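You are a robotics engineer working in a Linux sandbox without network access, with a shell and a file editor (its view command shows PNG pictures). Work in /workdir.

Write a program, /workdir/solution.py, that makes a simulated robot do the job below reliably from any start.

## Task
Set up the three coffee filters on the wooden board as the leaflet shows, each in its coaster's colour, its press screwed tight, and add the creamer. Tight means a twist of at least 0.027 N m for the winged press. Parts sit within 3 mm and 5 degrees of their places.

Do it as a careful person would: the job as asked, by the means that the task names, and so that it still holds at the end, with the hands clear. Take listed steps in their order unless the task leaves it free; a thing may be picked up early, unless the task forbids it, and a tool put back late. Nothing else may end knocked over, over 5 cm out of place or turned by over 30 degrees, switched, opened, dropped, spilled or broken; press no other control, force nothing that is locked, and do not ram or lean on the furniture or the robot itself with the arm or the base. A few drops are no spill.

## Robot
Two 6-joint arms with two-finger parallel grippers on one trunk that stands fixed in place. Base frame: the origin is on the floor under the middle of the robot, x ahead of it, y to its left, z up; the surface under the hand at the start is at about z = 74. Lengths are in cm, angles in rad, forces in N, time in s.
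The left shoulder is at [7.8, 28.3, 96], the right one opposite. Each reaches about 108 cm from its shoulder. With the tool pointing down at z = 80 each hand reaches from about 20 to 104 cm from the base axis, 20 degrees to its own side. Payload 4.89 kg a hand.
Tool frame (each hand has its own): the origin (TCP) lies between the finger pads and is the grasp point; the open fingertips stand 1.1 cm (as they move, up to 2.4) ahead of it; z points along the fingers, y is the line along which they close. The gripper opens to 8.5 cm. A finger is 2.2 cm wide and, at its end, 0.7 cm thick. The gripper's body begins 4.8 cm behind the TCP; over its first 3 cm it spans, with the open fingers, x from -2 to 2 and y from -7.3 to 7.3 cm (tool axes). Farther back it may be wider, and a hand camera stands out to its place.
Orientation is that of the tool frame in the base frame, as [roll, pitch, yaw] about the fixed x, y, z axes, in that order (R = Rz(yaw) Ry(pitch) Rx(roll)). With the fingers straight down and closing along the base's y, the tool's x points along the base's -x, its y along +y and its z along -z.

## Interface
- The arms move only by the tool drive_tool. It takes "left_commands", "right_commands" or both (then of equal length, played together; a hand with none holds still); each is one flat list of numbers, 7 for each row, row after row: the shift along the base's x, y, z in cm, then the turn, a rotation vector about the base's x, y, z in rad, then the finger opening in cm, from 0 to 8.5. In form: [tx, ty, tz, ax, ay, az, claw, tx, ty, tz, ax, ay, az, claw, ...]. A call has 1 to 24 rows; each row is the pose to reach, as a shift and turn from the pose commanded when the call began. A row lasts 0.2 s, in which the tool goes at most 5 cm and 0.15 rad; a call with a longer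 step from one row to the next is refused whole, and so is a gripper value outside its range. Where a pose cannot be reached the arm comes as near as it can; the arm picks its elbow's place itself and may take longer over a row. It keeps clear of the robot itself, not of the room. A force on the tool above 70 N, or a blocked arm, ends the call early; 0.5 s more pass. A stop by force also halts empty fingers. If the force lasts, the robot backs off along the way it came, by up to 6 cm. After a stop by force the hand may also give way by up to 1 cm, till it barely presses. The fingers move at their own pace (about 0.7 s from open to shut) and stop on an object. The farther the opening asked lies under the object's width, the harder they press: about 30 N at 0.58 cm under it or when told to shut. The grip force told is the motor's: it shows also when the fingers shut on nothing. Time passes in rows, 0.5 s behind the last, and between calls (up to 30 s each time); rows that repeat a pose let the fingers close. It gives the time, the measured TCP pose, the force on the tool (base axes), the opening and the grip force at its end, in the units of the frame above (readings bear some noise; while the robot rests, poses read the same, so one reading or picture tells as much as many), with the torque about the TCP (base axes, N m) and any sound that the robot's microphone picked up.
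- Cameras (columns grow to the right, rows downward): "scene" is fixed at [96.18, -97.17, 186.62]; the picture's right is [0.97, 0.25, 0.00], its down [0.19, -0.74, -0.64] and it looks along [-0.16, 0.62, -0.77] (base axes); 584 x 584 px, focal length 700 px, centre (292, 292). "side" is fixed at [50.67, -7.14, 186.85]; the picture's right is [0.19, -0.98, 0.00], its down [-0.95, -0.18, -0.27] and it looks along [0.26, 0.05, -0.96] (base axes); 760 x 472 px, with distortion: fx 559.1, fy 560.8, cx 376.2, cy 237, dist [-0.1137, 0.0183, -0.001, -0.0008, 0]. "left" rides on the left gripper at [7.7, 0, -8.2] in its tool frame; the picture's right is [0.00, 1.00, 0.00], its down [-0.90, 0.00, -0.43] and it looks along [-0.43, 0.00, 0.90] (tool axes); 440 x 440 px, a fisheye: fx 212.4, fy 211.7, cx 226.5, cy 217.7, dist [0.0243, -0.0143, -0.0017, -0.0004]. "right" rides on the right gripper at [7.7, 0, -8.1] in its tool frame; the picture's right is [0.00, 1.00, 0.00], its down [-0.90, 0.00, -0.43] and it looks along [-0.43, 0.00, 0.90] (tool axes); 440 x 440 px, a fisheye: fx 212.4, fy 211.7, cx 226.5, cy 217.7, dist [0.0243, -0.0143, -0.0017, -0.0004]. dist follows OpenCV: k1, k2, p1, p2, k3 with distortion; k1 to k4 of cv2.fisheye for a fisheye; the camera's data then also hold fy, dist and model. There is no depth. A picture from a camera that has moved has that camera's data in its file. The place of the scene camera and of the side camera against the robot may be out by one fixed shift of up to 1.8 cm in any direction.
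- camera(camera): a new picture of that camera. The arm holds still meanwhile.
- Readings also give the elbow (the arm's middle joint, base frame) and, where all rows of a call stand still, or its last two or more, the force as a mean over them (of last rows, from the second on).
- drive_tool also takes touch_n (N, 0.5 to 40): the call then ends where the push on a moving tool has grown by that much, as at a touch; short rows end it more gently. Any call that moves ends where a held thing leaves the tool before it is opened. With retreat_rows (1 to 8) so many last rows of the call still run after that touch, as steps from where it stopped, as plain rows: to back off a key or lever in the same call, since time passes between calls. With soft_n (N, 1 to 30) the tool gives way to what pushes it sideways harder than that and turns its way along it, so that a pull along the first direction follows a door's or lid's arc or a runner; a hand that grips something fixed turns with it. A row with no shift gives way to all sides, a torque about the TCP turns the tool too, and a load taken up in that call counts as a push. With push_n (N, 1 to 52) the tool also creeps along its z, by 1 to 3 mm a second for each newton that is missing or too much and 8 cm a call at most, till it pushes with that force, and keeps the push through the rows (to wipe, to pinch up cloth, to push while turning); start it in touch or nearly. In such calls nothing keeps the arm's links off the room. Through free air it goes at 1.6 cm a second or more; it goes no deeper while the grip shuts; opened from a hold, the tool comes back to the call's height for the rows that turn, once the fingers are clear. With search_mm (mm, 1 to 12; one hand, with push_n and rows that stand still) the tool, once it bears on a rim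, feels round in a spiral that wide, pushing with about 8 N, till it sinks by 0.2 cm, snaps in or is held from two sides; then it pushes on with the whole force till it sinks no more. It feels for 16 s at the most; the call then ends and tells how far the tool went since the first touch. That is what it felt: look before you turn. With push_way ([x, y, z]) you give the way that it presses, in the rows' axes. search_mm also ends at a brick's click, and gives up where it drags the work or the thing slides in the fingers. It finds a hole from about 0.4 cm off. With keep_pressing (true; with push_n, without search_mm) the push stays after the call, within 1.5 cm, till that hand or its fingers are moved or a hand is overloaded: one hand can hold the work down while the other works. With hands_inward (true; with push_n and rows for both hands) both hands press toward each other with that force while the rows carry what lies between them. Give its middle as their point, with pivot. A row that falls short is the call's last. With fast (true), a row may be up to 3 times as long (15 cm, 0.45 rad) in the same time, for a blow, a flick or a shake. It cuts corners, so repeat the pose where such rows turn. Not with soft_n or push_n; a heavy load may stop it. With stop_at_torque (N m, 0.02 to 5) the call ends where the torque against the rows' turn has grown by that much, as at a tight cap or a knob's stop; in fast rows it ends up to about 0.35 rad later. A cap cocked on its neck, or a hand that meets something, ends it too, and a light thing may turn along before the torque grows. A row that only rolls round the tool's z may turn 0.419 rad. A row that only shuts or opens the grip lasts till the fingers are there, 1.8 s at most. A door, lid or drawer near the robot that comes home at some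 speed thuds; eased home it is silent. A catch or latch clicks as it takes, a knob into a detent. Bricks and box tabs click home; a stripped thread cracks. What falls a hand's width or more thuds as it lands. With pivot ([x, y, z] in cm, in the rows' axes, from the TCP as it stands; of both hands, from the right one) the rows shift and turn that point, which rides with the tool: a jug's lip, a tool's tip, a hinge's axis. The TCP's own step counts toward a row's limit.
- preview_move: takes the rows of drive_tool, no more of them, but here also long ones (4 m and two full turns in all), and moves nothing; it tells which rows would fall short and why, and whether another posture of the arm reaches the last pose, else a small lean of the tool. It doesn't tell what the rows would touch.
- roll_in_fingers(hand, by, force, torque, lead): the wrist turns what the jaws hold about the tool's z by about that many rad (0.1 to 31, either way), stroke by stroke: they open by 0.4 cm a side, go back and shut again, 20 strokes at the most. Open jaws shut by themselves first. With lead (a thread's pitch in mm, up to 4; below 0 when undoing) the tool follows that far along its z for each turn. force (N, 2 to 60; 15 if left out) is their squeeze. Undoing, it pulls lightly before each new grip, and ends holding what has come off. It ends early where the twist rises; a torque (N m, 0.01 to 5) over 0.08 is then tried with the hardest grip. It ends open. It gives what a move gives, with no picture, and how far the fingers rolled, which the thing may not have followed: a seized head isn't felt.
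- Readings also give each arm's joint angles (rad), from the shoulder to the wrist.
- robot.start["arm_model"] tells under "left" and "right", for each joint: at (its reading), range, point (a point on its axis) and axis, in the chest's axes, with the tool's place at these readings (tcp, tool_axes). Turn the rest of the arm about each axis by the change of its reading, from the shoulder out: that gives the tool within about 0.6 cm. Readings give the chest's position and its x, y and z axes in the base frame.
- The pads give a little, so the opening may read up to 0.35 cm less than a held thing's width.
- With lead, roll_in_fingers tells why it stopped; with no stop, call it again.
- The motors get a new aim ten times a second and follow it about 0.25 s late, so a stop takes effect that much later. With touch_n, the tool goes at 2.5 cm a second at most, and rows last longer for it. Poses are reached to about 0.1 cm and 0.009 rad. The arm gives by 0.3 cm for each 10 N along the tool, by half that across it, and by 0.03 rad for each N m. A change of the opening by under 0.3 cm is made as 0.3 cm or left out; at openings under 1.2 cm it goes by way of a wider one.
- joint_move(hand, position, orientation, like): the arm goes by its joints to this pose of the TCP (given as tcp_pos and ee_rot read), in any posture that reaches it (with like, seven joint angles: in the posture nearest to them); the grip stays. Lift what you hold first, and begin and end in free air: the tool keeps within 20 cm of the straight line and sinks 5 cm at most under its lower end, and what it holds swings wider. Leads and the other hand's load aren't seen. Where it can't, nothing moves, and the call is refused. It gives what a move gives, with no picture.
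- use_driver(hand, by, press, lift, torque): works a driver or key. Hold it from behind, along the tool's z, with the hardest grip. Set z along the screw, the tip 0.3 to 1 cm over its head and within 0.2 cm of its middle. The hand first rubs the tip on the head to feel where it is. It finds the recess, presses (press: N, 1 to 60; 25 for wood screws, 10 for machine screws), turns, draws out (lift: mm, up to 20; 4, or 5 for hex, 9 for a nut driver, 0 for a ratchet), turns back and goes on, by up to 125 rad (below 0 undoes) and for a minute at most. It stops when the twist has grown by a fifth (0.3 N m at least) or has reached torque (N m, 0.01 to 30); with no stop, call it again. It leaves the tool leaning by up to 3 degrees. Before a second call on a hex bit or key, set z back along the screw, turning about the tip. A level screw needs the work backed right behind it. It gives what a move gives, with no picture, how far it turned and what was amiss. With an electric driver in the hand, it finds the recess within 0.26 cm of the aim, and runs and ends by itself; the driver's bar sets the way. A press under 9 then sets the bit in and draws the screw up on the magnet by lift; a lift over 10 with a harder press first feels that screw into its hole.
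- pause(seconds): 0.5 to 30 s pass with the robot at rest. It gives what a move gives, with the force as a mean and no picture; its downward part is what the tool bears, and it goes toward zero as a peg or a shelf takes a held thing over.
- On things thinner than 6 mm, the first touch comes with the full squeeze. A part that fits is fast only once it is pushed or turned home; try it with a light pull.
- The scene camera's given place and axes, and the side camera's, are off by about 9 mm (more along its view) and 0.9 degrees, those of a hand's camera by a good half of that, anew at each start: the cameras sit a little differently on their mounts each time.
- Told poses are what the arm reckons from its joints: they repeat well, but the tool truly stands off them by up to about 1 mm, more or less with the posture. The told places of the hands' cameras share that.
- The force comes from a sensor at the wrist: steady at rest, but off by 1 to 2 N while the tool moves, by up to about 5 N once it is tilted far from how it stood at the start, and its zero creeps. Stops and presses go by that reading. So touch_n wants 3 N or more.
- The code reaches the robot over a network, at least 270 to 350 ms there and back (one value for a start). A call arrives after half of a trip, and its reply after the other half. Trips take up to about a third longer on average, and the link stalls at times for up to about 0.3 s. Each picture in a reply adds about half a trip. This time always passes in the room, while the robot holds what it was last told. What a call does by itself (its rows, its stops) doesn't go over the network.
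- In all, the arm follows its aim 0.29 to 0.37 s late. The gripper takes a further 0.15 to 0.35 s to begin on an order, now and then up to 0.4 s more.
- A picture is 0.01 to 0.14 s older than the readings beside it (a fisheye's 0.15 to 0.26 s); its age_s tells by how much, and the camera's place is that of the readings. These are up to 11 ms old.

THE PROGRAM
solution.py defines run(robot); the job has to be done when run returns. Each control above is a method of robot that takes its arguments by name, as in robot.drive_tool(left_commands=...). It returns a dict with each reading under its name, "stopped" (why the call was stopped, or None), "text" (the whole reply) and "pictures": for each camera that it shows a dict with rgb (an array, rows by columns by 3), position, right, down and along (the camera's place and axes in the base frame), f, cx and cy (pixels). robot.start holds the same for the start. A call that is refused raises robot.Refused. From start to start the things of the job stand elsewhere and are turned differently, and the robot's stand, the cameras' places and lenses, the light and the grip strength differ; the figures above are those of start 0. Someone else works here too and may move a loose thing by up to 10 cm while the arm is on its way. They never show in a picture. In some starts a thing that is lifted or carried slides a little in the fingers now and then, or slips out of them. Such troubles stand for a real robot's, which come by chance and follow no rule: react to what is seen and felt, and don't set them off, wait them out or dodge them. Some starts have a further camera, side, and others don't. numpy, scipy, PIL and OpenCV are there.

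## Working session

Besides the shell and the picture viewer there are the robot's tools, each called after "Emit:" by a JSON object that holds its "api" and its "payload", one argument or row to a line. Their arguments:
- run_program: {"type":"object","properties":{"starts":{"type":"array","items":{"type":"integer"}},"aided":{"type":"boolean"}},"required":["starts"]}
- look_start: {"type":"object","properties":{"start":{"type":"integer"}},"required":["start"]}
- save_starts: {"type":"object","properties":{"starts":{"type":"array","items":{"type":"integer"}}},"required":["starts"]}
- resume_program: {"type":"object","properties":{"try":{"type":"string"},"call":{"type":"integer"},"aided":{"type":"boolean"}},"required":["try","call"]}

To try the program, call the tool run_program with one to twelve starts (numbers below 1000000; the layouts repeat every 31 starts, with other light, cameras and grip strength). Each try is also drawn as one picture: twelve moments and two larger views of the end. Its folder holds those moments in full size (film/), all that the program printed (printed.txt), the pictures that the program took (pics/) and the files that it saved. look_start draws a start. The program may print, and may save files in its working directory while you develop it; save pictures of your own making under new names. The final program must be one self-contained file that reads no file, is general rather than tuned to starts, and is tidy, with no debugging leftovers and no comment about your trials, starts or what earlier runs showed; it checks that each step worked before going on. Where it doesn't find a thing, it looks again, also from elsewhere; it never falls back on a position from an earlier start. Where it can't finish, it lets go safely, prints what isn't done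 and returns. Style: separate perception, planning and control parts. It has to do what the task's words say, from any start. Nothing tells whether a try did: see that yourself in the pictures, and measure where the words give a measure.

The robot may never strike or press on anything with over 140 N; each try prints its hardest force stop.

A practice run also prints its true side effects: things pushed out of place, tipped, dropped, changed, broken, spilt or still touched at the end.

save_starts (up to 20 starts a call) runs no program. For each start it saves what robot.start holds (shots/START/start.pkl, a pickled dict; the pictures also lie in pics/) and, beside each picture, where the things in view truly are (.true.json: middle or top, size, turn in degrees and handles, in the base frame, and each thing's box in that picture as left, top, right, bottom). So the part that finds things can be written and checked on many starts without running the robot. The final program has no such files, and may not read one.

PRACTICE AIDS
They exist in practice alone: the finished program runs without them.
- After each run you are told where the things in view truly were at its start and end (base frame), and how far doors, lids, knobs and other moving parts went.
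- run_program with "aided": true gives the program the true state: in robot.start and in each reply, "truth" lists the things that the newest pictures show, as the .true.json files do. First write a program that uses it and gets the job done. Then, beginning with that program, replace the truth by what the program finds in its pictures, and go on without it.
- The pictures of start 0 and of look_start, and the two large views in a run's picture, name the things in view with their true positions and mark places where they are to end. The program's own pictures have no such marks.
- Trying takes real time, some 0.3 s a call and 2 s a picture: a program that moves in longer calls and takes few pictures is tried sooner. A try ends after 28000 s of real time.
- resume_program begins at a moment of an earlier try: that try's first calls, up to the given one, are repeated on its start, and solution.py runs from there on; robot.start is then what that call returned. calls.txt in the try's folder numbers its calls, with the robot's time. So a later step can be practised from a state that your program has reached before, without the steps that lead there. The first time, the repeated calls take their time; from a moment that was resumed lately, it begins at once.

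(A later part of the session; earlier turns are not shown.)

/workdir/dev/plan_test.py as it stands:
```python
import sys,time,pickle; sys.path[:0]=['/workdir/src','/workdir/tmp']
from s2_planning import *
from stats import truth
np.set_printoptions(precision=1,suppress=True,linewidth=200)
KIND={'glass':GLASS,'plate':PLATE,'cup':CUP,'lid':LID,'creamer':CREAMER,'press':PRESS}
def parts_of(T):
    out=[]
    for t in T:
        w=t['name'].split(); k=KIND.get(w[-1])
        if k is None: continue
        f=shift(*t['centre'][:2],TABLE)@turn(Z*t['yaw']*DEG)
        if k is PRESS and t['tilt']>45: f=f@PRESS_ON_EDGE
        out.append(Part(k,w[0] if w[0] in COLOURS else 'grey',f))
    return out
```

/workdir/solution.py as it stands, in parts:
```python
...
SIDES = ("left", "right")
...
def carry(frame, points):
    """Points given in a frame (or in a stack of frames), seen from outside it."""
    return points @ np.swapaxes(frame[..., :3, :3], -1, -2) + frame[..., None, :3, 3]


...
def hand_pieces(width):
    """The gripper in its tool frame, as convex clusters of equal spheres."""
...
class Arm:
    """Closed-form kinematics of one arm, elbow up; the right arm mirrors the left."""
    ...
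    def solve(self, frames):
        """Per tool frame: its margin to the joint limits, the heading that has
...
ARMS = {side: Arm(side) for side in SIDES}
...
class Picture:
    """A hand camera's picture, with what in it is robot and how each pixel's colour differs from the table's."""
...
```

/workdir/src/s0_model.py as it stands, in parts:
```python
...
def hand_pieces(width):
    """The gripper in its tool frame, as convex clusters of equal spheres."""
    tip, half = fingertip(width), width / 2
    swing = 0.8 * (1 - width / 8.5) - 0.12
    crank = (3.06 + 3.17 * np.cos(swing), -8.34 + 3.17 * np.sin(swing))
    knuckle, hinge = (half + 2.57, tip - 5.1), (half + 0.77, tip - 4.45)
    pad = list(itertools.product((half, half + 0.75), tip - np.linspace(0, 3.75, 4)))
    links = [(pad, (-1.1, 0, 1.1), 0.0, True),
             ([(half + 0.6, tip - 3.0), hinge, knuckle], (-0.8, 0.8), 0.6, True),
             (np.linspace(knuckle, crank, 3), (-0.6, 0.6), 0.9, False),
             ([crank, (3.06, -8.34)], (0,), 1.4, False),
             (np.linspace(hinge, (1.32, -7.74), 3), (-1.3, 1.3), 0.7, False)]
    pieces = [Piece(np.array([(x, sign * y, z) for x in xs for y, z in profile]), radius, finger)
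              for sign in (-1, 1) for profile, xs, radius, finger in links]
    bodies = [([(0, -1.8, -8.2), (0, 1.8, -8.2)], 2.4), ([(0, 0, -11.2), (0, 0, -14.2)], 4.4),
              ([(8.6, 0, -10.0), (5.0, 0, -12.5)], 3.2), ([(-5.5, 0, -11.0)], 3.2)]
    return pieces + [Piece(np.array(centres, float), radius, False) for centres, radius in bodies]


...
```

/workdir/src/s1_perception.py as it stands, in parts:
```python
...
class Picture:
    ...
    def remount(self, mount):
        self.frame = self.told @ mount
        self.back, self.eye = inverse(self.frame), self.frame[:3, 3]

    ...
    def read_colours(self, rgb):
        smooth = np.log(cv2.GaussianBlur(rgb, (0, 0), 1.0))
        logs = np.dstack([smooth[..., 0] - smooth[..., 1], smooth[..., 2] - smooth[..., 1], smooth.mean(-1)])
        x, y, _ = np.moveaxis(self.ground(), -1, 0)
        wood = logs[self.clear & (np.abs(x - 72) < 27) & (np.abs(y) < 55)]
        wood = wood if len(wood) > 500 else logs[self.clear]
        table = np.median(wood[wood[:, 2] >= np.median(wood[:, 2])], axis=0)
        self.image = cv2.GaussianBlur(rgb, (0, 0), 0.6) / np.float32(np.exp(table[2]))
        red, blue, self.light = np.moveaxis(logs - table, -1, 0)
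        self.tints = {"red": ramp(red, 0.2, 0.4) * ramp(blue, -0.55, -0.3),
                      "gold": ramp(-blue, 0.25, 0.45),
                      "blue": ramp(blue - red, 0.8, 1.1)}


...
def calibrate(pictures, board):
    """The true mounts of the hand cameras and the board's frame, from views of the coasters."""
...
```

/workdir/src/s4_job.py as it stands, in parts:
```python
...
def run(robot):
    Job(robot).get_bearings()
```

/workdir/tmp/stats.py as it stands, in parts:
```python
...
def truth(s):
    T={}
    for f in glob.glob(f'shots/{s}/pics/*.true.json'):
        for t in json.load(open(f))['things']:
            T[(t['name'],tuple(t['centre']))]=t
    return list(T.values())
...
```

Emit:
{"api": "run_program", "payload": {
  "starts": [1,2,3,4,5,6,7,8],
  "aided": true
}}

```text
start 1: the program ran to its end; ended at 82 s after 42 calls; force stops 0; side effects: none; picture: runs/013_start1/film.png
truly, at the start (base frame, cm): short glass middle [92.8, 38.2, 77.8], turned -86.0 degrees; red drip plate middle [87.5, -7.4, 74.9], turned 0.0 degrees; red brewing cup middle [96.4, -42.4, 76.7], turned 68.0 degrees; red phin lid middle [55.4, 16.1, 75.9], turned 134.0 degrees; short glass middle [79.2, 20.6, 77.8], turned 167.0 degrees; gold drip plate middle [86.8, -21.3, 74.9], turned 150.0 degrees; gold brewing cup middle [76.0, -40.2, 76.7], turned 2.0 degrees; gold phin lid middle [60.4, -17.0, 75.9], turned 60.0 degrees; short glass middle [81.7, 32.9, 77.8], turned 150.0 degrees; blue drip plate middle [87.5, 4.2, 74.9], turned -84.0 degrees; blue brewing cup middle [95.3, -33.9, 76.7], turned -176.0 degrees; blue phin lid middle [107.6, 20.8, 75.9], turned -74.0 degrees; china creamer middle [68.2, 35.3, 76.5], turned -36.0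 degrees; winged press middle [63.2, -28.8, 75.6], turned -2.0 degrees; winged press middle [81.4, -32.4, 75.6], turned 113.0 degrees; winged press middle [85.6, -44.7, 75.6], turned 176.0 degrees
truly, at the end (base frame, cm): short glass middle [92.8, 38.2, 77.8], turned -86.0 degrees; red drip plate middle [87.5, -7.4, 74.9], turned 0.0 degrees; red brewing cup middle [96.4, -42.4, 76.7], turned 68.0 degrees; red phin lid middle [55.4, 16.1, 75.9], turned 134.0 degrees; short glass middle [79.2, 20.6, 77.8], turned 167.0 degrees; gold drip plate middle [86.8, -21.3, 74.9], turned 150.0 degrees; gold brewing cup middle [76.0, -40.2, 76.7], turned 2.0 degrees; gold phin lid middle [60.4, -17.0, 75.9], turned 60.0 degrees; short glass middle [81.7, 32.9, 77.8], turned 150.0 degrees; blue drip plate middle [87.5, 4.2, 74.9], turned -84.0 degrees; blue brewing cup middle [95.3, -33.9, 76.7], turned -176.0 degrees; blue phin lid middle [107.6, 20.8, 75.9], turned -74.0 degrees; china creamer middle [68.2, 35.3, 76.5], turned -36.0 degrees; winged press middle [63.2, -28.8, 75.6], turned -2.0 degrees; winged press middle [81.4, -32.4, 75.6], turned 113.0 degrees; winged press middle [85.6, -44.7, 75.6], turned 176.0 degrees
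[72.97888162 -5.06435569] 0.002213526216500546 ('red', 'gold', 'blue') 0.8430487645367241
cpu 4.1

start 2: the program ran to its end; ended at 81 s after 42 calls; force stops 0; side effects: none; picture: runs/013_start2/film.png
truly, at the start (base frame, cm): short glass middle [83.2, 31.3, 77.8], turned -61.0 degrees; red drip plate middle [91.1, -3.0, 74.9], turned -100.0 degrees; red brewing cup middle [97.2, -45.8, 76.7], turned 158.0 degrees; red phin lid middle [72.4, 22.5, 75.9], turned 112.0 degrees; short glass middle [86.0, 22.0, 77.8], turned -9.0 degrees; gold drip plate middle [90.4, -17.7, 74.9], turned -41.0 degrees; gold brewing cup middle [84.8, -43.7, 76.7], turned -73.0 degrees; gold phin lid middle [76.5, 44.1, 75.9], turned 53.0 degrees; short glass middle [56.8, 14.1, 77.8], turned -179.0 degrees; blue drip plate middle [91.7, 8.5, 74.9], turned -70.0 degrees; blue brewing cup middle [90.1, -30.3, 76.7], turned -32.0 degrees; blue phin lid middle [64.5, 34.4, 75.9], turned 99.0 degrees; china creamer middle [63.6, 23.2, 76.5], turned 89.0 degrees; winged press middle [75.7, -32.8, 75.6], turned 163.0 degrees; winged press middle [65.0, -29.5, 75.6], turned 67.0 degrees; winged press middle [58.8, -41.3, 75.6], turned 1.0 degrees
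truly, at the end (base frame, cm): short glass middle [83.2, 31.3, 77.8], turned -61.0 degrees; red drip plate middle [91.1, -3.0, 74.9], turned -100.0 degrees; red brewing cup middle [97.2, -45.8, 76.7], turned 158.0 degrees; red phin lid middle [72.4, 22.5, 75.9], turned 112.0 degrees; short glass middle [86.0, 22.0, 77.8], turned -9.0 degrees; gold drip plate middle [90.4, -17.7, 74.9], turned -41.0 degrees; gold brewing cup middle [84.8, -43.7, 76.7], turned -73.0 degrees; gold phin lid middle [76.5, 44.1, 75.9], turned 53.0 degrees; short glass middle [56.8, 14.1, 77.8], turned -179.0 degrees; blue drip plate middle [91.7, 8.5, 74.9], turned -70.0 degrees; blue brewing cup middle [90.1, -30.3, 76.7], turned -32.0 degrees; blue phin lid middle [64.5, 34.4, 75.9], turned 99.0 degrees; china creamer middle [63.6, 23.2, 76.5], turned 89.0 degrees; winged press middle [75.7, -32.8, 75.6], turned 163.0 degrees; winged press middle [65.0, -29.5, 75.6], turned 67.0 degrees; winged press middle [58.8, -41.3, 75.6], turned 1.0 degrees
[ 7.31705794e+01 -4.26284712e-02] -0.0074060400526766365 ('red', 'gold', 'blue') 0.8402628805567335
cpu 4.0

start 3: the program ran to its end; ended at 81 s after 42 calls; force stops 0; side effects: none; picture: runs/013_start3/film.png
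truly, at the start (base frame, cm): short glass middle [92.2, 34.1, 77.8], turned -160.0 degrees; red drip plate middle [84.9, -13.9, 74.9], turned -94.0 degrees; red brewing cup middle [92.7, -24.8, 76.7], turned 65.0 degrees; red phin lid middle [58.1, 17.6, 75.9], turned -125.0 degrees; short glass middle [77.5, 20.7, 77.8], turned -111.0 degrees; gold drip plate middle [71.8, -39.2, 74.9], turned -172.0 degrees; gold brewing cup middle [97.6, -42.3, 76.7], turned 105.0 degrees; gold phin lid middle [58.5, -10.8, 75.9], turned 172.0 degrees; short glass middle [84.8, 9.2, 77.8], turned -51.0 degrees; blue drip plate middle [87.4, -2.2, 74.9], turned -3.0 degrees; blue brewing cup middle [84.0, -35.2, 76.7], turned -108.0 degrees; blue phin lid middle [86.5, 24.4, 75.9], turned -163.0 degrees; china creamer middle [70.2, 32.3, 76.5], turned 32.0 degrees; winged press middle [55.2, -22.9, 75.6], turned -168.0 degrees; winged press middle [76.6, -55.3, 75.6], turned 111.0 degrees; winged press middle [58.8, -48.2, 75.6], turned 86.0 degrees
truly, at the end (base frame, cm): short glass middle [92.2, 34.1, 77.8], turned -160.0 degrees; red drip plate middle [84.9, -13.9, 74.9], turned -94.0 degrees; red brewing cup middle [92.7, -24.8, 76.7], turned 65.0 degrees; red phin lid middle [58.1, 17.6, 75.9], turned -125.0 degrees; short glass middle [77.5, 20.7, 77.8], turned -111.0 degrees; gold drip plate middle [71.8, -39.2, 74.9], turned -172.0 degrees; gold brewing cup middle [97.6, -42.3, 76.7], turned 105.0 degrees; gold phin lid middle [58.5, -10.8, 75.9], turned 172.0 degrees; short glass middle [84.8, 9.2, 77.8], turned -51.0 degrees; blue drip plate middle [87.4, -2.2, 74.9], turned -3.0 degrees; blue brewing cup middle [84.0, -35.2, 76.7], turned -108.0 degrees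; blue phin lid middle [86.5, 24.4, 75.9], turned -163.0 degrees; china creamer middle [70.2, 32.3, 76.5], turned 32.0 degrees; winged press middle [55.2, -22.9, 75.6], turned -168.0 degrees; winged press middle [76.6, -55.3, 75.6], turned 111.0 degrees; winged press middle [58.8, -48.2, 75.6], turned 86.0 degrees
[72.99974341 -9.97129289] -0.003605477555639199 ('red', 'gold', 'blue') 0.8515094175001466
cpu 3.8

start 4: the program ran to its end; ended at 82 s after 42 calls; force stops 0; side effects: none; picture: runs/013_start4/film.png
truly, at the start (base frame, cm): short glass middle [78.7, 14.7, 77.8], turned 94.0 degrees; red drip plate middle [88.6, -13.8, 74.9], turned -91.0 degrees; red brewing cup middle [94.5, -40.4, 76.7], turned -5.0 degrees; red phin lid middle [61.5, 20.2, 75.9], turned 161.0 degrees; short glass middle [67.2, 33.3, 77.8], turned -46.0 degrees; gold drip plate middle [89.1, -28.9, 74.9], turned 162.0 degrees; gold brewing cup middle [81.5, -42.2, 76.7], turned 71.0 degrees; gold phin lid middle [70.4, 13.6, 75.9], turned -97.0 degrees; short glass middle [90.1, 14.1, 77.8], turned -24.0 degrees; blue drip plate middle [88.0, -0.3, 74.9], turned -139.0 degrees; blue brewing cup middle [60.1, -49.2, 76.7], turned 10.0 degrees; blue phin lid middle [80.4, 26.7, 75.9], turned 62.0 degrees; china creamer middle [89.1, 29.3, 76.5], turned 175.0 degrees; winged press middle [69.6, -62.1, 75.6], turned -122.0 degrees; winged press middle [60.4, -9.8, 75.6], turned 67.0 degrees; winged press middle [56.1, -28.5, 75.6], turned -49.0 degrees
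truly, at the end (base frame, cm): short glass middle [78.7, 14.7, 77.8], turned 94.0 degrees; red drip plate middle [88.6, -13.8, 74.9], turned -91.0 degrees; red brewing cup middle [94.5, -40.4, 76.7], turned -5.0 degrees; red phin lid middle [61.5, 20.2, 75.9], turned 161.0 degrees; short glass middle [67.2, 33.3, 77.8], turned -46.0 degrees; gold drip plate middle [89.1, -28.9, 74.9], turned 162.0 degrees; gold brewing cup middle [81.5, -42.2, 76.7], turned 71.0 degrees; gold phin lid middle [70.4, 13.6, 75.9], turned -97.0 degrees; short glass middle [90.1, 14.1, 77.8], turned -24.0 degrees; blue drip plate middle [88.0, -0.3, 74.9], turned -139.0 degrees; blue brewing cup middle [60.1, -49.2, 76.7], turned 10.0 degrees; blue phin lid middle [80.4, 26.7, 75.9], turned 62.0 degrees; china creamer middle [89.1, 29.3, 76.5], turned 175.0 degrees; winged press middle [69.6, -62.1, 75.6], turned -122.0 degrees; winged press middle [60.4, -9.8, 75.6], turned 67.0 degrees; winged press middle [56.1, -28.5, 75.6], turned -49.0 degrees
[73.09535881 -9.95885633] -0.0028405902796515693 ('red', 'gold', 'blue') 0.8284533571428758
cpu 3.8

start 5: the program ran to its end; ended at 82 s after 42 calls; force stops 0; side effects: none; picture: runs/013_start5/film.png
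truly, at the start (base frame, cm): short glass middle [85.5, 14.4, 77.8], turned 66.0 degrees; red drip plate middle [88.8, -21.2, 74.9], turned -110.0 degrees; red brewing cup middle [87.5, -37.9, 76.7], turned 79.0 degrees; red phin lid middle [92.0, 26.1, 75.9], turned 51.0 degrees; short glass middle [103.0, 13.2, 77.8], turned 61.0 degrees; gold drip plate middle [80.5, -60.1, 74.9], turned 53.0 degrees; gold brewing cup middle [60.5, -40.3, 76.7], turned -103.0 degrees; gold phin lid middle [66.5, 14.0, 75.9], turned 104.0 degrees; short glass middle [52.1, 17.5, 77.8], turned -160.0 degrees; blue drip plate middle [87.7, -5.0, 74.9], turned -122.0 degrees; blue brewing cup middle [70.4, -38.6, 76.7], turned -27.0 degrees; blue phin lid middle [57.0, -9.1, 75.9], turned -121.0 degrees; china creamer middle [74.8, 27.0, 76.5], turned -108.0 degrees; winged press middle [97.5, -47.1, 75.6], turned -112.0 degrees; winged press middle [59.3, -48.7, 75.6], turned -15.0 degrees; winged press middle [67.3, -54.6, 75.6], turned 120.0 degrees
truly, at the end (base frame, cm): short glass middle [85.5, 14.4, 77.8], turned 66.0 degrees; red drip plate middle [88.8, -21.2, 74.9], turned -110.0 degrees; red brewing cup middle [87.5, -37.9, 76.7], turned 79.0 degrees; red phin lid middle [92.0, 26.1, 75.9], turned 51.0 degrees; short glass middle [103.0, 13.2, 77.8], turned 61.0 degrees; gold drip plate middle [80.5, -60.1, 74.9], turned 53.0 degrees; gold brewing cup middle [60.5, -40.3, 76.7], turned -103.0 degrees; gold phin lid middle [66.5, 14.0, 75.9], turned 104.0 degrees; short glass middle [52.1, 17.5, 77.8], turned -160.0 degrees; blue drip plate middle [87.7, -5.0, 74.9], turned -122.0 degrees; blue brewing cup middle [70.4, -38.6, 76.7], turned -27.0 degrees; blue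 phin lid middle [57.0, -9.1, 75.9], turned -121.0 degrees; china creamer middle [74.8, 27.0, 76.5], turned -108.0 degrees; winged press middle [97.5, -47.1, 75.6], turned -112.0 degrees; winged press middle [59.3, -48.7, 75.6], turned -15.0 degrees; winged press middle [67.3, -54.6, 75.6], turned 120.0 degrees
[ 73.06424652 -10.00811535] 0.0007068954592230034 ('red', 'gold', 'blue') 0.8545487470038032
cpu 3.8

start 6: the program ran to its end; ended at 79 s after 42 calls; force stops 0; side effects: none; picture: runs/013_start6/film.png
truly, at the start (base frame, cm): short glass middle [103.3, 28.0, 77.8], turned -127.0 degrees; red drip plate middle [88.5, 9.2, 74.9], turned 75.0 degrees; red brewing cup middle [88.1, -21.7, 76.7], turned -17.0 degrees; red phin lid middle [70.9, 41.4, 75.9], turned -107.0 degrees; short glass middle [92.7, 37.5, 77.8], turned -65.0 degrees; gold drip plate middle [88.8, -2.8, 74.9], turned -102.0 degrees; gold brewing cup middle [57.1, -13.2, 76.7], turned 33.0 degrees; gold phin lid middle [56.6, 12.9, 75.9], turned 92.0 degrees; short glass middle [60.5, 4.3, 77.8], turned 136.0 degrees; blue drip plate middle [89.2, 24.5, 74.9], turned -9.0 degrees; blue brewing cup middle [78.5, -25.2, 76.7], turned -91.0 degrees; blue phin lid middle [54.6, 21.8, 75.9], turned 139.0 degrees; china creamer middle [59.6, 37.8, 76.5], turned 125.0 degrees; winged press middle [70.6, -26.3, 75.6], turned -101.0 degrees; winged press middle [84.7, -37.9, 75.6], turned 102.0 degrees; winged press middle [76.5, -38.7, 75.6], turned 84.0 degrees
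truly, at the end (base frame, cm): short glass middle [103.3, 28.0, 77.8], turned -127.0 degrees; red drip plate middle [88.5, 9.2, 74.9], turned 75.0 degrees; red brewing cup middle [88.1, -21.7, 76.7], turned -17.0 degrees; red phin lid middle [70.9, 41.4, 75.9], turned -107.0 degrees; short glass middle [92.7, 37.5, 77.8], turned -65.0 degrees; gold drip plate middle [88.8, -2.8, 74.9], turned -102.0 degrees; gold brewing cup middle [57.1, -13.2, 76.7], turned 33.0 degrees; gold phin lid middle [56.6, 12.9, 75.9], turned 92.0 degrees; short glass middle [60.5, 4.3, 77.8], turned 136.0 degrees; blue drip plate middle [89.2, 24.5, 74.9], turned -9.0 degrees; blue brewing cup middle [78.5, -25.2, 76.7], turned -91.0 degrees; blue phin lid middle [54.6, 21.8, 75.9], turned 139.0 degrees; china creamer middle [59.6, 37.8, 76.5], turned 125.0 degrees; winged press middle [70.6, -26.3, 75.6], turned -101.0 degrees; winged press middle [84.7, -37.9, 75.6], turned 102.0 degrees; winged press middle [76.5, -38.7, 75.6], turned 84.0 degrees
[72.96449562  4.88340249] -0.0005082405944837982 ('red', 'gold', 'blue') 0.8473733917345726
cpu 3.8

start 7: the program ran to its end; ended at 80 s after 42 calls; force stops 0; side effects: none; picture: runs/013_start7/film.png
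truly, at the start (base frame, cm): short glass middle [94.9, 23.0, 77.8], turned -60.0 degrees; red drip plate middle [60.9, -4.2, 74.9], turned 4.0 degrees; red brewing cup middle [94.0, -26.0, 76.7], turned 88.0 degrees; red phin lid middle [83.0, 23.9, 75.9], turned 34.0 degrees; short glass middle [92.8, 44.4, 77.8], turned 48.0 degrees; gold drip plate middle [95.4, -15.4, 74.9], turned 8.0 degrees; gold brewing cup middle [81.0, -43.2, 76.7], turned 128.0 degrees; gold phin lid middle [97.9, -0.3, 75.9], turned 104.0 degrees; short glass middle [55.1, 6.5, 77.8], turned -148.0 degrees; blue drip plate middle [92.1, 10.0, 74.9], turned 87.0 degrees; blue brewing cup middle [78.3, -28.7, 76.7], turned -123.0 degrees; blue phin lid middle [74.8, 33.7, 75.9], turned -25.0 degrees; china creamer middle [74.9, 44.5, 76.5], turned 72.0 degrees; winged press middle [107.1, -37.1, 75.6], turned 121.0 degrees; winged press middle [66.9, -38.1, 75.6], turned -180.0 degrees; winged press middle [96.8, -42.4, 75.6], turned -64.0 degrees
truly, at the end (base frame, cm): short glass middle [94.9, 23.0, 77.8], turned -60.0 degrees; red drip plate middle [60.9, -4.2, 74.9], turned 4.0 degrees; red brewing cup middle [94.0, -26.0, 76.7], turned 88.0 degrees; red phin lid middle [83.0, 23.9, 75.9], turned 34.0 degrees; short glass middle [92.8, 44.4, 77.8], turned 48.0 degrees; gold drip plate middle [95.4, -15.4, 74.9], turned 8.0 degrees; gold brewing cup middle [81.0, -43.2, 76.7], turned 128.0 degrees; gold phin lid middle [97.9, -0.3, 75.9], turned 104.0 degrees; short glass middle [55.1, 6.5, 77.8], turned -148.0 degrees; blue drip plate middle [92.1, 10.0, 74.9], turned 87.0 degrees; blue brewing cup middle [78.3, -28.7, 76.7], turned -123.0 degrees; blue phin lid middle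 [74.8, 33.7, 75.9], turned -25.0 degrees; china creamer middle [74.9, 44.5, 76.5], turned 72.0 degrees; winged press middle [107.1, -37.1, 75.6], turned 121.0 degrees; winged press middle [66.9, -38.1, 75.6], turned -180.0 degrees; winged press middle [96.8, -42.4, 75.6], turned -64.0 degrees
[7.78697272e+01 7.47657503e-03] -0.00010615912347308404 ('red', 'gold', 'blue') 0.8435667545331502
cpu 3.8

start 8: the program ran to its end; ended at 83 s after 42 calls; force stops 0; side effects: none; picture: runs/013_start8/film.png
truly, at the start (base frame, cm): short glass middle [87.3, 20.9, 77.8], turned -27.0 degrees; red drip plate middle [92.1, -12.6, 74.9], turned -98.0 degrees; red brewing cup middle [95.4, -36.8, 76.7], turned -84.0 degrees; red phin lid middle [77.4, 23.2, 75.9], turned 157.0 degrees; short glass middle [68.5, 33.7, 77.8], turned -32.0 degrees; gold drip plate middle [91.8, -26.1, 74.9], turned 167.0 degrees; gold brewing cup middle [99.1, -47.6, 76.7], turned -124.0 degrees; gold phin lid middle [63.0, 18.1, 75.9], turned 20.0 degrees; short glass middle [76.4, 13.8, 77.8], turned 144.0 degrees; blue drip plate middle [93.4, 2.3, 74.9], turned -104.0 degrees; blue brewing cup middle [59.7, -27.0, 76.7], turned 76.0 degrees; blue phin lid middle [96.4, 35.9, 75.9], turned -88.0 degrees; china creamer middle [82.2, 32.4, 76.5], turned -96.0 degrees; winged press middle [84.4, -53.9, 75.6], turned -176.0 degrees; winged press middle [71.2, -47.7, 75.6], turned 123.0 degrees; winged press middle [78.6, -39.1, 75.6], turned 145.0 degrees
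truly, at the end (base frame, cm): short glass middle [87.3, 20.9, 77.8], turned -27.0 degrees; red drip plate middle [92.1, -12.6, 74.9], turned -98.0 degrees; red brewing cup middle [95.4, -36.8, 76.7], turned -84.0 degrees; red phin lid middle [77.4, 23.2, 75.9], turned 157.0 degrees; short glass middle [68.5, 33.7, 77.8], turned -32.0 degrees; gold drip plate middle [91.8, -26.1, 74.9], turned 167.0 degrees; gold brewing cup middle [99.1, -47.6, 76.7], turned -124.0 degrees; gold phin lid middle [63.0, 18.1, 75.9], turned 20.0 degrees; short glass middle [76.4, 13.8, 77.8], turned 144.0 degrees; blue drip plate middle [93.4, 2.3, 74.9], turned -104.0 degrees; blue brewing cup middle [59.7, -27.0, 76.7], turned 76.0 degrees; blue phin lid middle [96.4, 35.9, 75.9], turned -88.0 degrees; china creamer middle [82.2, 32.4, 76.5], turned -96.0 degrees; winged press middle [84.4, -53.9, 75.6], turned -176.0 degrees; winged press middle [71.2, -47.7, 75.6], turned 123.0 degrees; winged press middle [78.6, -39.1, 75.6], turned 145.0 degrees
[ 77.99020244 -10.0182935 ] -0.007557263738343777 ('red', 'gold', 'blue') 0.8507525776873017
cpu 3.9
```

```bash
cd /workdir; for s in 1 2 3 4 5 6 7 8; do ls -l --time-style=full-iso runs/013_start$s/pics | sed -n '2p;$p' | awk '{printf "%s ", $7}'; ls -l --time-style=full-iso runs/013_start$s/film.png | awk '{print $7}'; done; ls -l --time-style=full-iso solution.py
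cat > dev/logs.py <<'E'
import sys,pickle; sys.path[:0]=['/workdir/src','/workdir/tmp','/workdir/dev']
from s4_job import *
np.set_printoptions(precision=2,suppress=True,linewidth=200)
def load(run):
    out=[]
    with open(f'/workdir/runs/{run}/log.pkl','rb') as f:
        while True:
            try: out.append(pickle.load(f))
            except EOFError: return out
def pic(r,mount=None):
    pieces=[]
    for hand in SIDES:
        frame=r['frames'][hand]; own=hand_pieces(r['widths'][hand])
        pieces+=[(carry(frame,p.centres),p.radius) for p in (own[:-3] if hand==r['side'] else own)]
        pieces+=[(c[None],q+.5) for c,q in zip(ARMS[hand].solve(frame[None])[2][0],Arm.RADII)]
    p=Picture(r['data'],r['mount'] if mount is None else mount,pieces); p.rgb=r['data']['rgb']; p.rec=r; return p
def grid(ims,n,f='/workdir/tmp/a.png'):
    ims=list(ims)+[ims[0]*0]*(-len(ims)%n); cv2.imwrite(f,np.ascontiguousarray(np.vstack([np.hstack(ims[i:i+n]) for i in range(0,len(ims),n)])[:,:,::-1]))
def bright(rgb): return (255*(rgb/255)**.7).astype(np.uint8)
def outline(im,mask,col):
    cs,_=cv2.findContours(mask.astype(np.uint8),cv2.RETR_LIST,cv2.CHAIN_APPROX_NONE); cv2.drawContours(im,cs,-1,col,1); return im
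E
rm -f tmp/a.png; python3 - <<'E'
import sys; sys.path.insert(0,'/workdir/dev')
from logs import *
L=load('013_start5')
grid([outline(bright(L[i]['data']['rgb']),pic(L[i]).clear,(0,255,0)) for i in (0,1,3,6,7,8,9,10,15,16,17,18)],4)
E
```

```text
00:00:00.000000000 00:00:00.000000000 00:00:00.000000000
00:00:00.000000000 00:00:00.000000000 00:00:00.000000000
00:00:00.000000000 00:00:00.000000000 00:00:00.000000000
00:00:00.000000000 00:00:00.000000000 00:00:00.000000000
00:00:00.000000000 00:00:00.000000000 00:00:00.000000000
00:00:00.000000000 00:00:00.000000000 00:00:00.000000000
00:00:00.000000000 00:00:00.000000000 00:00:00.000000000
00:00:00.000000000 00:00:00.000000000 00:00:00.000000000
-rw-r--r-- 1 agent agent 51067 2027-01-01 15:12:59.102152724 +0000 solution.py
```

View /workdir/tmp/a.png

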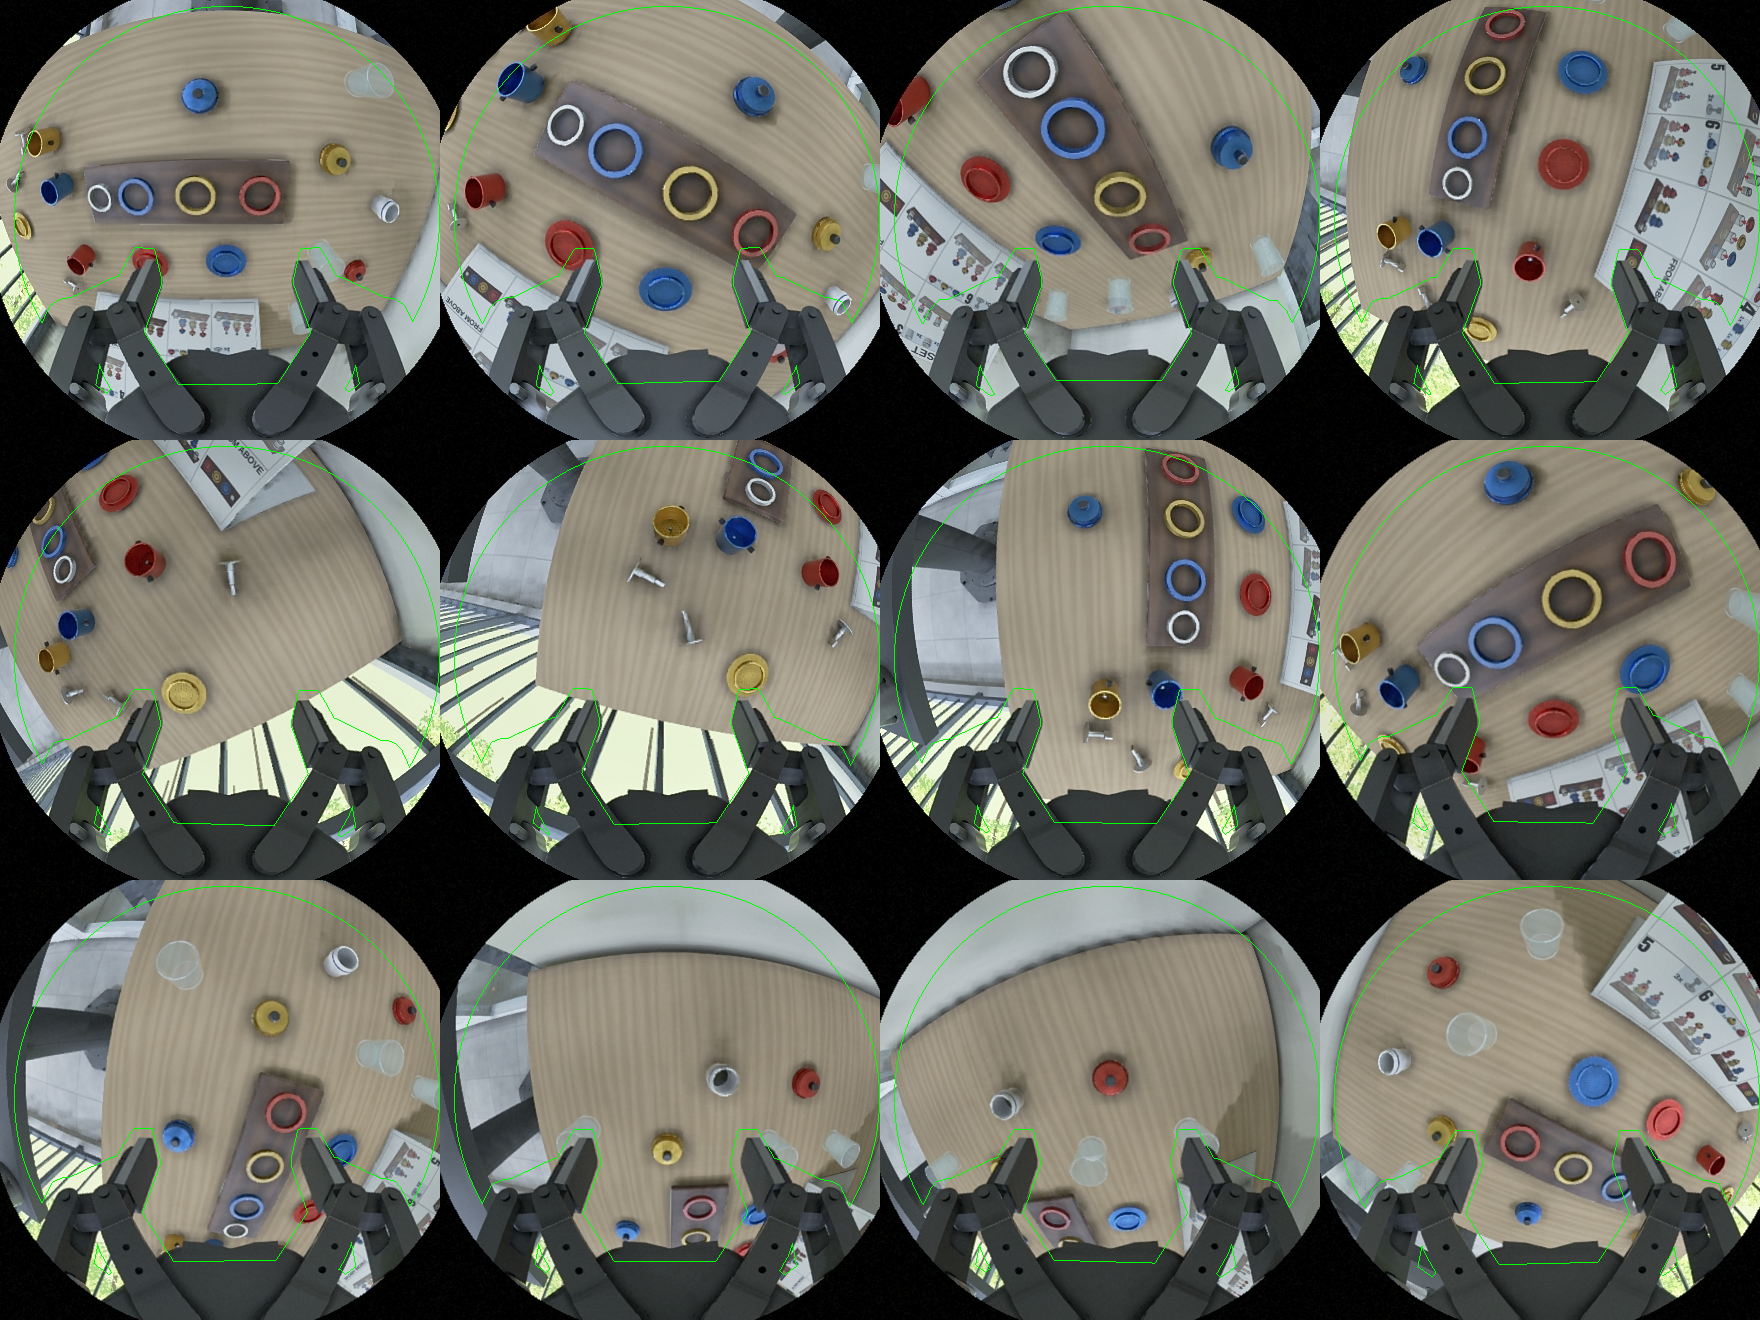

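```bash
cd /workdir; python3 - <<'E'
import re
s=open('src/s0_model.py').read()
s=s.replace("[([(0, -1.8, -8.2), (0, 1.8, -8.2)], 2.4), ([(0, 0, -11.2), (0, 0, -14.2)], 4.4),\n              ([(8.6","[(list(itertools.product((-1.2, 1.2), (-1.8, 1.8), [-7.7])), 2.6),\n              ([(0, 0, -11.2), (0, 0, -14.2)], 4.4), ([(8.6")
open('src/s0_model.py','w').write(s)
s=open('src/s1_perception.py').read()
s=s.replace('''        self.tints = {''','''        self.chroma = red, blue
        self.tints = {''')
open('src/s1_perception.py','w').write(s)
E
cat > dev/prep.py <<'E'
from logs import *
from stats import truth
from plan_test import parts_of
import os
def survey(run):
    L=load(run)[:19]; P=[pic(r,np.eye(4)) for r in L]
    f=f'/workdir/tmp/cal_{run}.pkl'
    if not os.path.exists(f): pickle.dump(calibrate({'right':P[1:6],'left':P[10:15]},L[1]['board']),open(f,'wb'))
    board,mounts,_=pickle.load(open(f,'rb'))
    for p in P: p.remount(mounts[p.rec['side']])
    os.chdir('/workdir')
    return P,board,parts_of(truth(int(run.split('start')[1])%31))
E
rm -f tmp/a.png; python3 - <<'E'
import sys; sys.path.insert(0,'/workdir/dev')
from prep import *
ims=[]
for s in (1,2,3,4,6,7,8):
    P,b,T=survey(f'013_start{s}')
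    for i in (18,8):
        p=P[i]; r,bl=p.chroma
        ims.append(p.rgb); ims.append(np.dstack([np.clip(128+300*(bl-r),0,255)*p.clear]*3).astype(np.uint8))
grid([cv2.resize(i,(330,330),interpolation=cv2.INTER_AREA) for i in ims[:24]],6)
E
```

```text
(no output)
```

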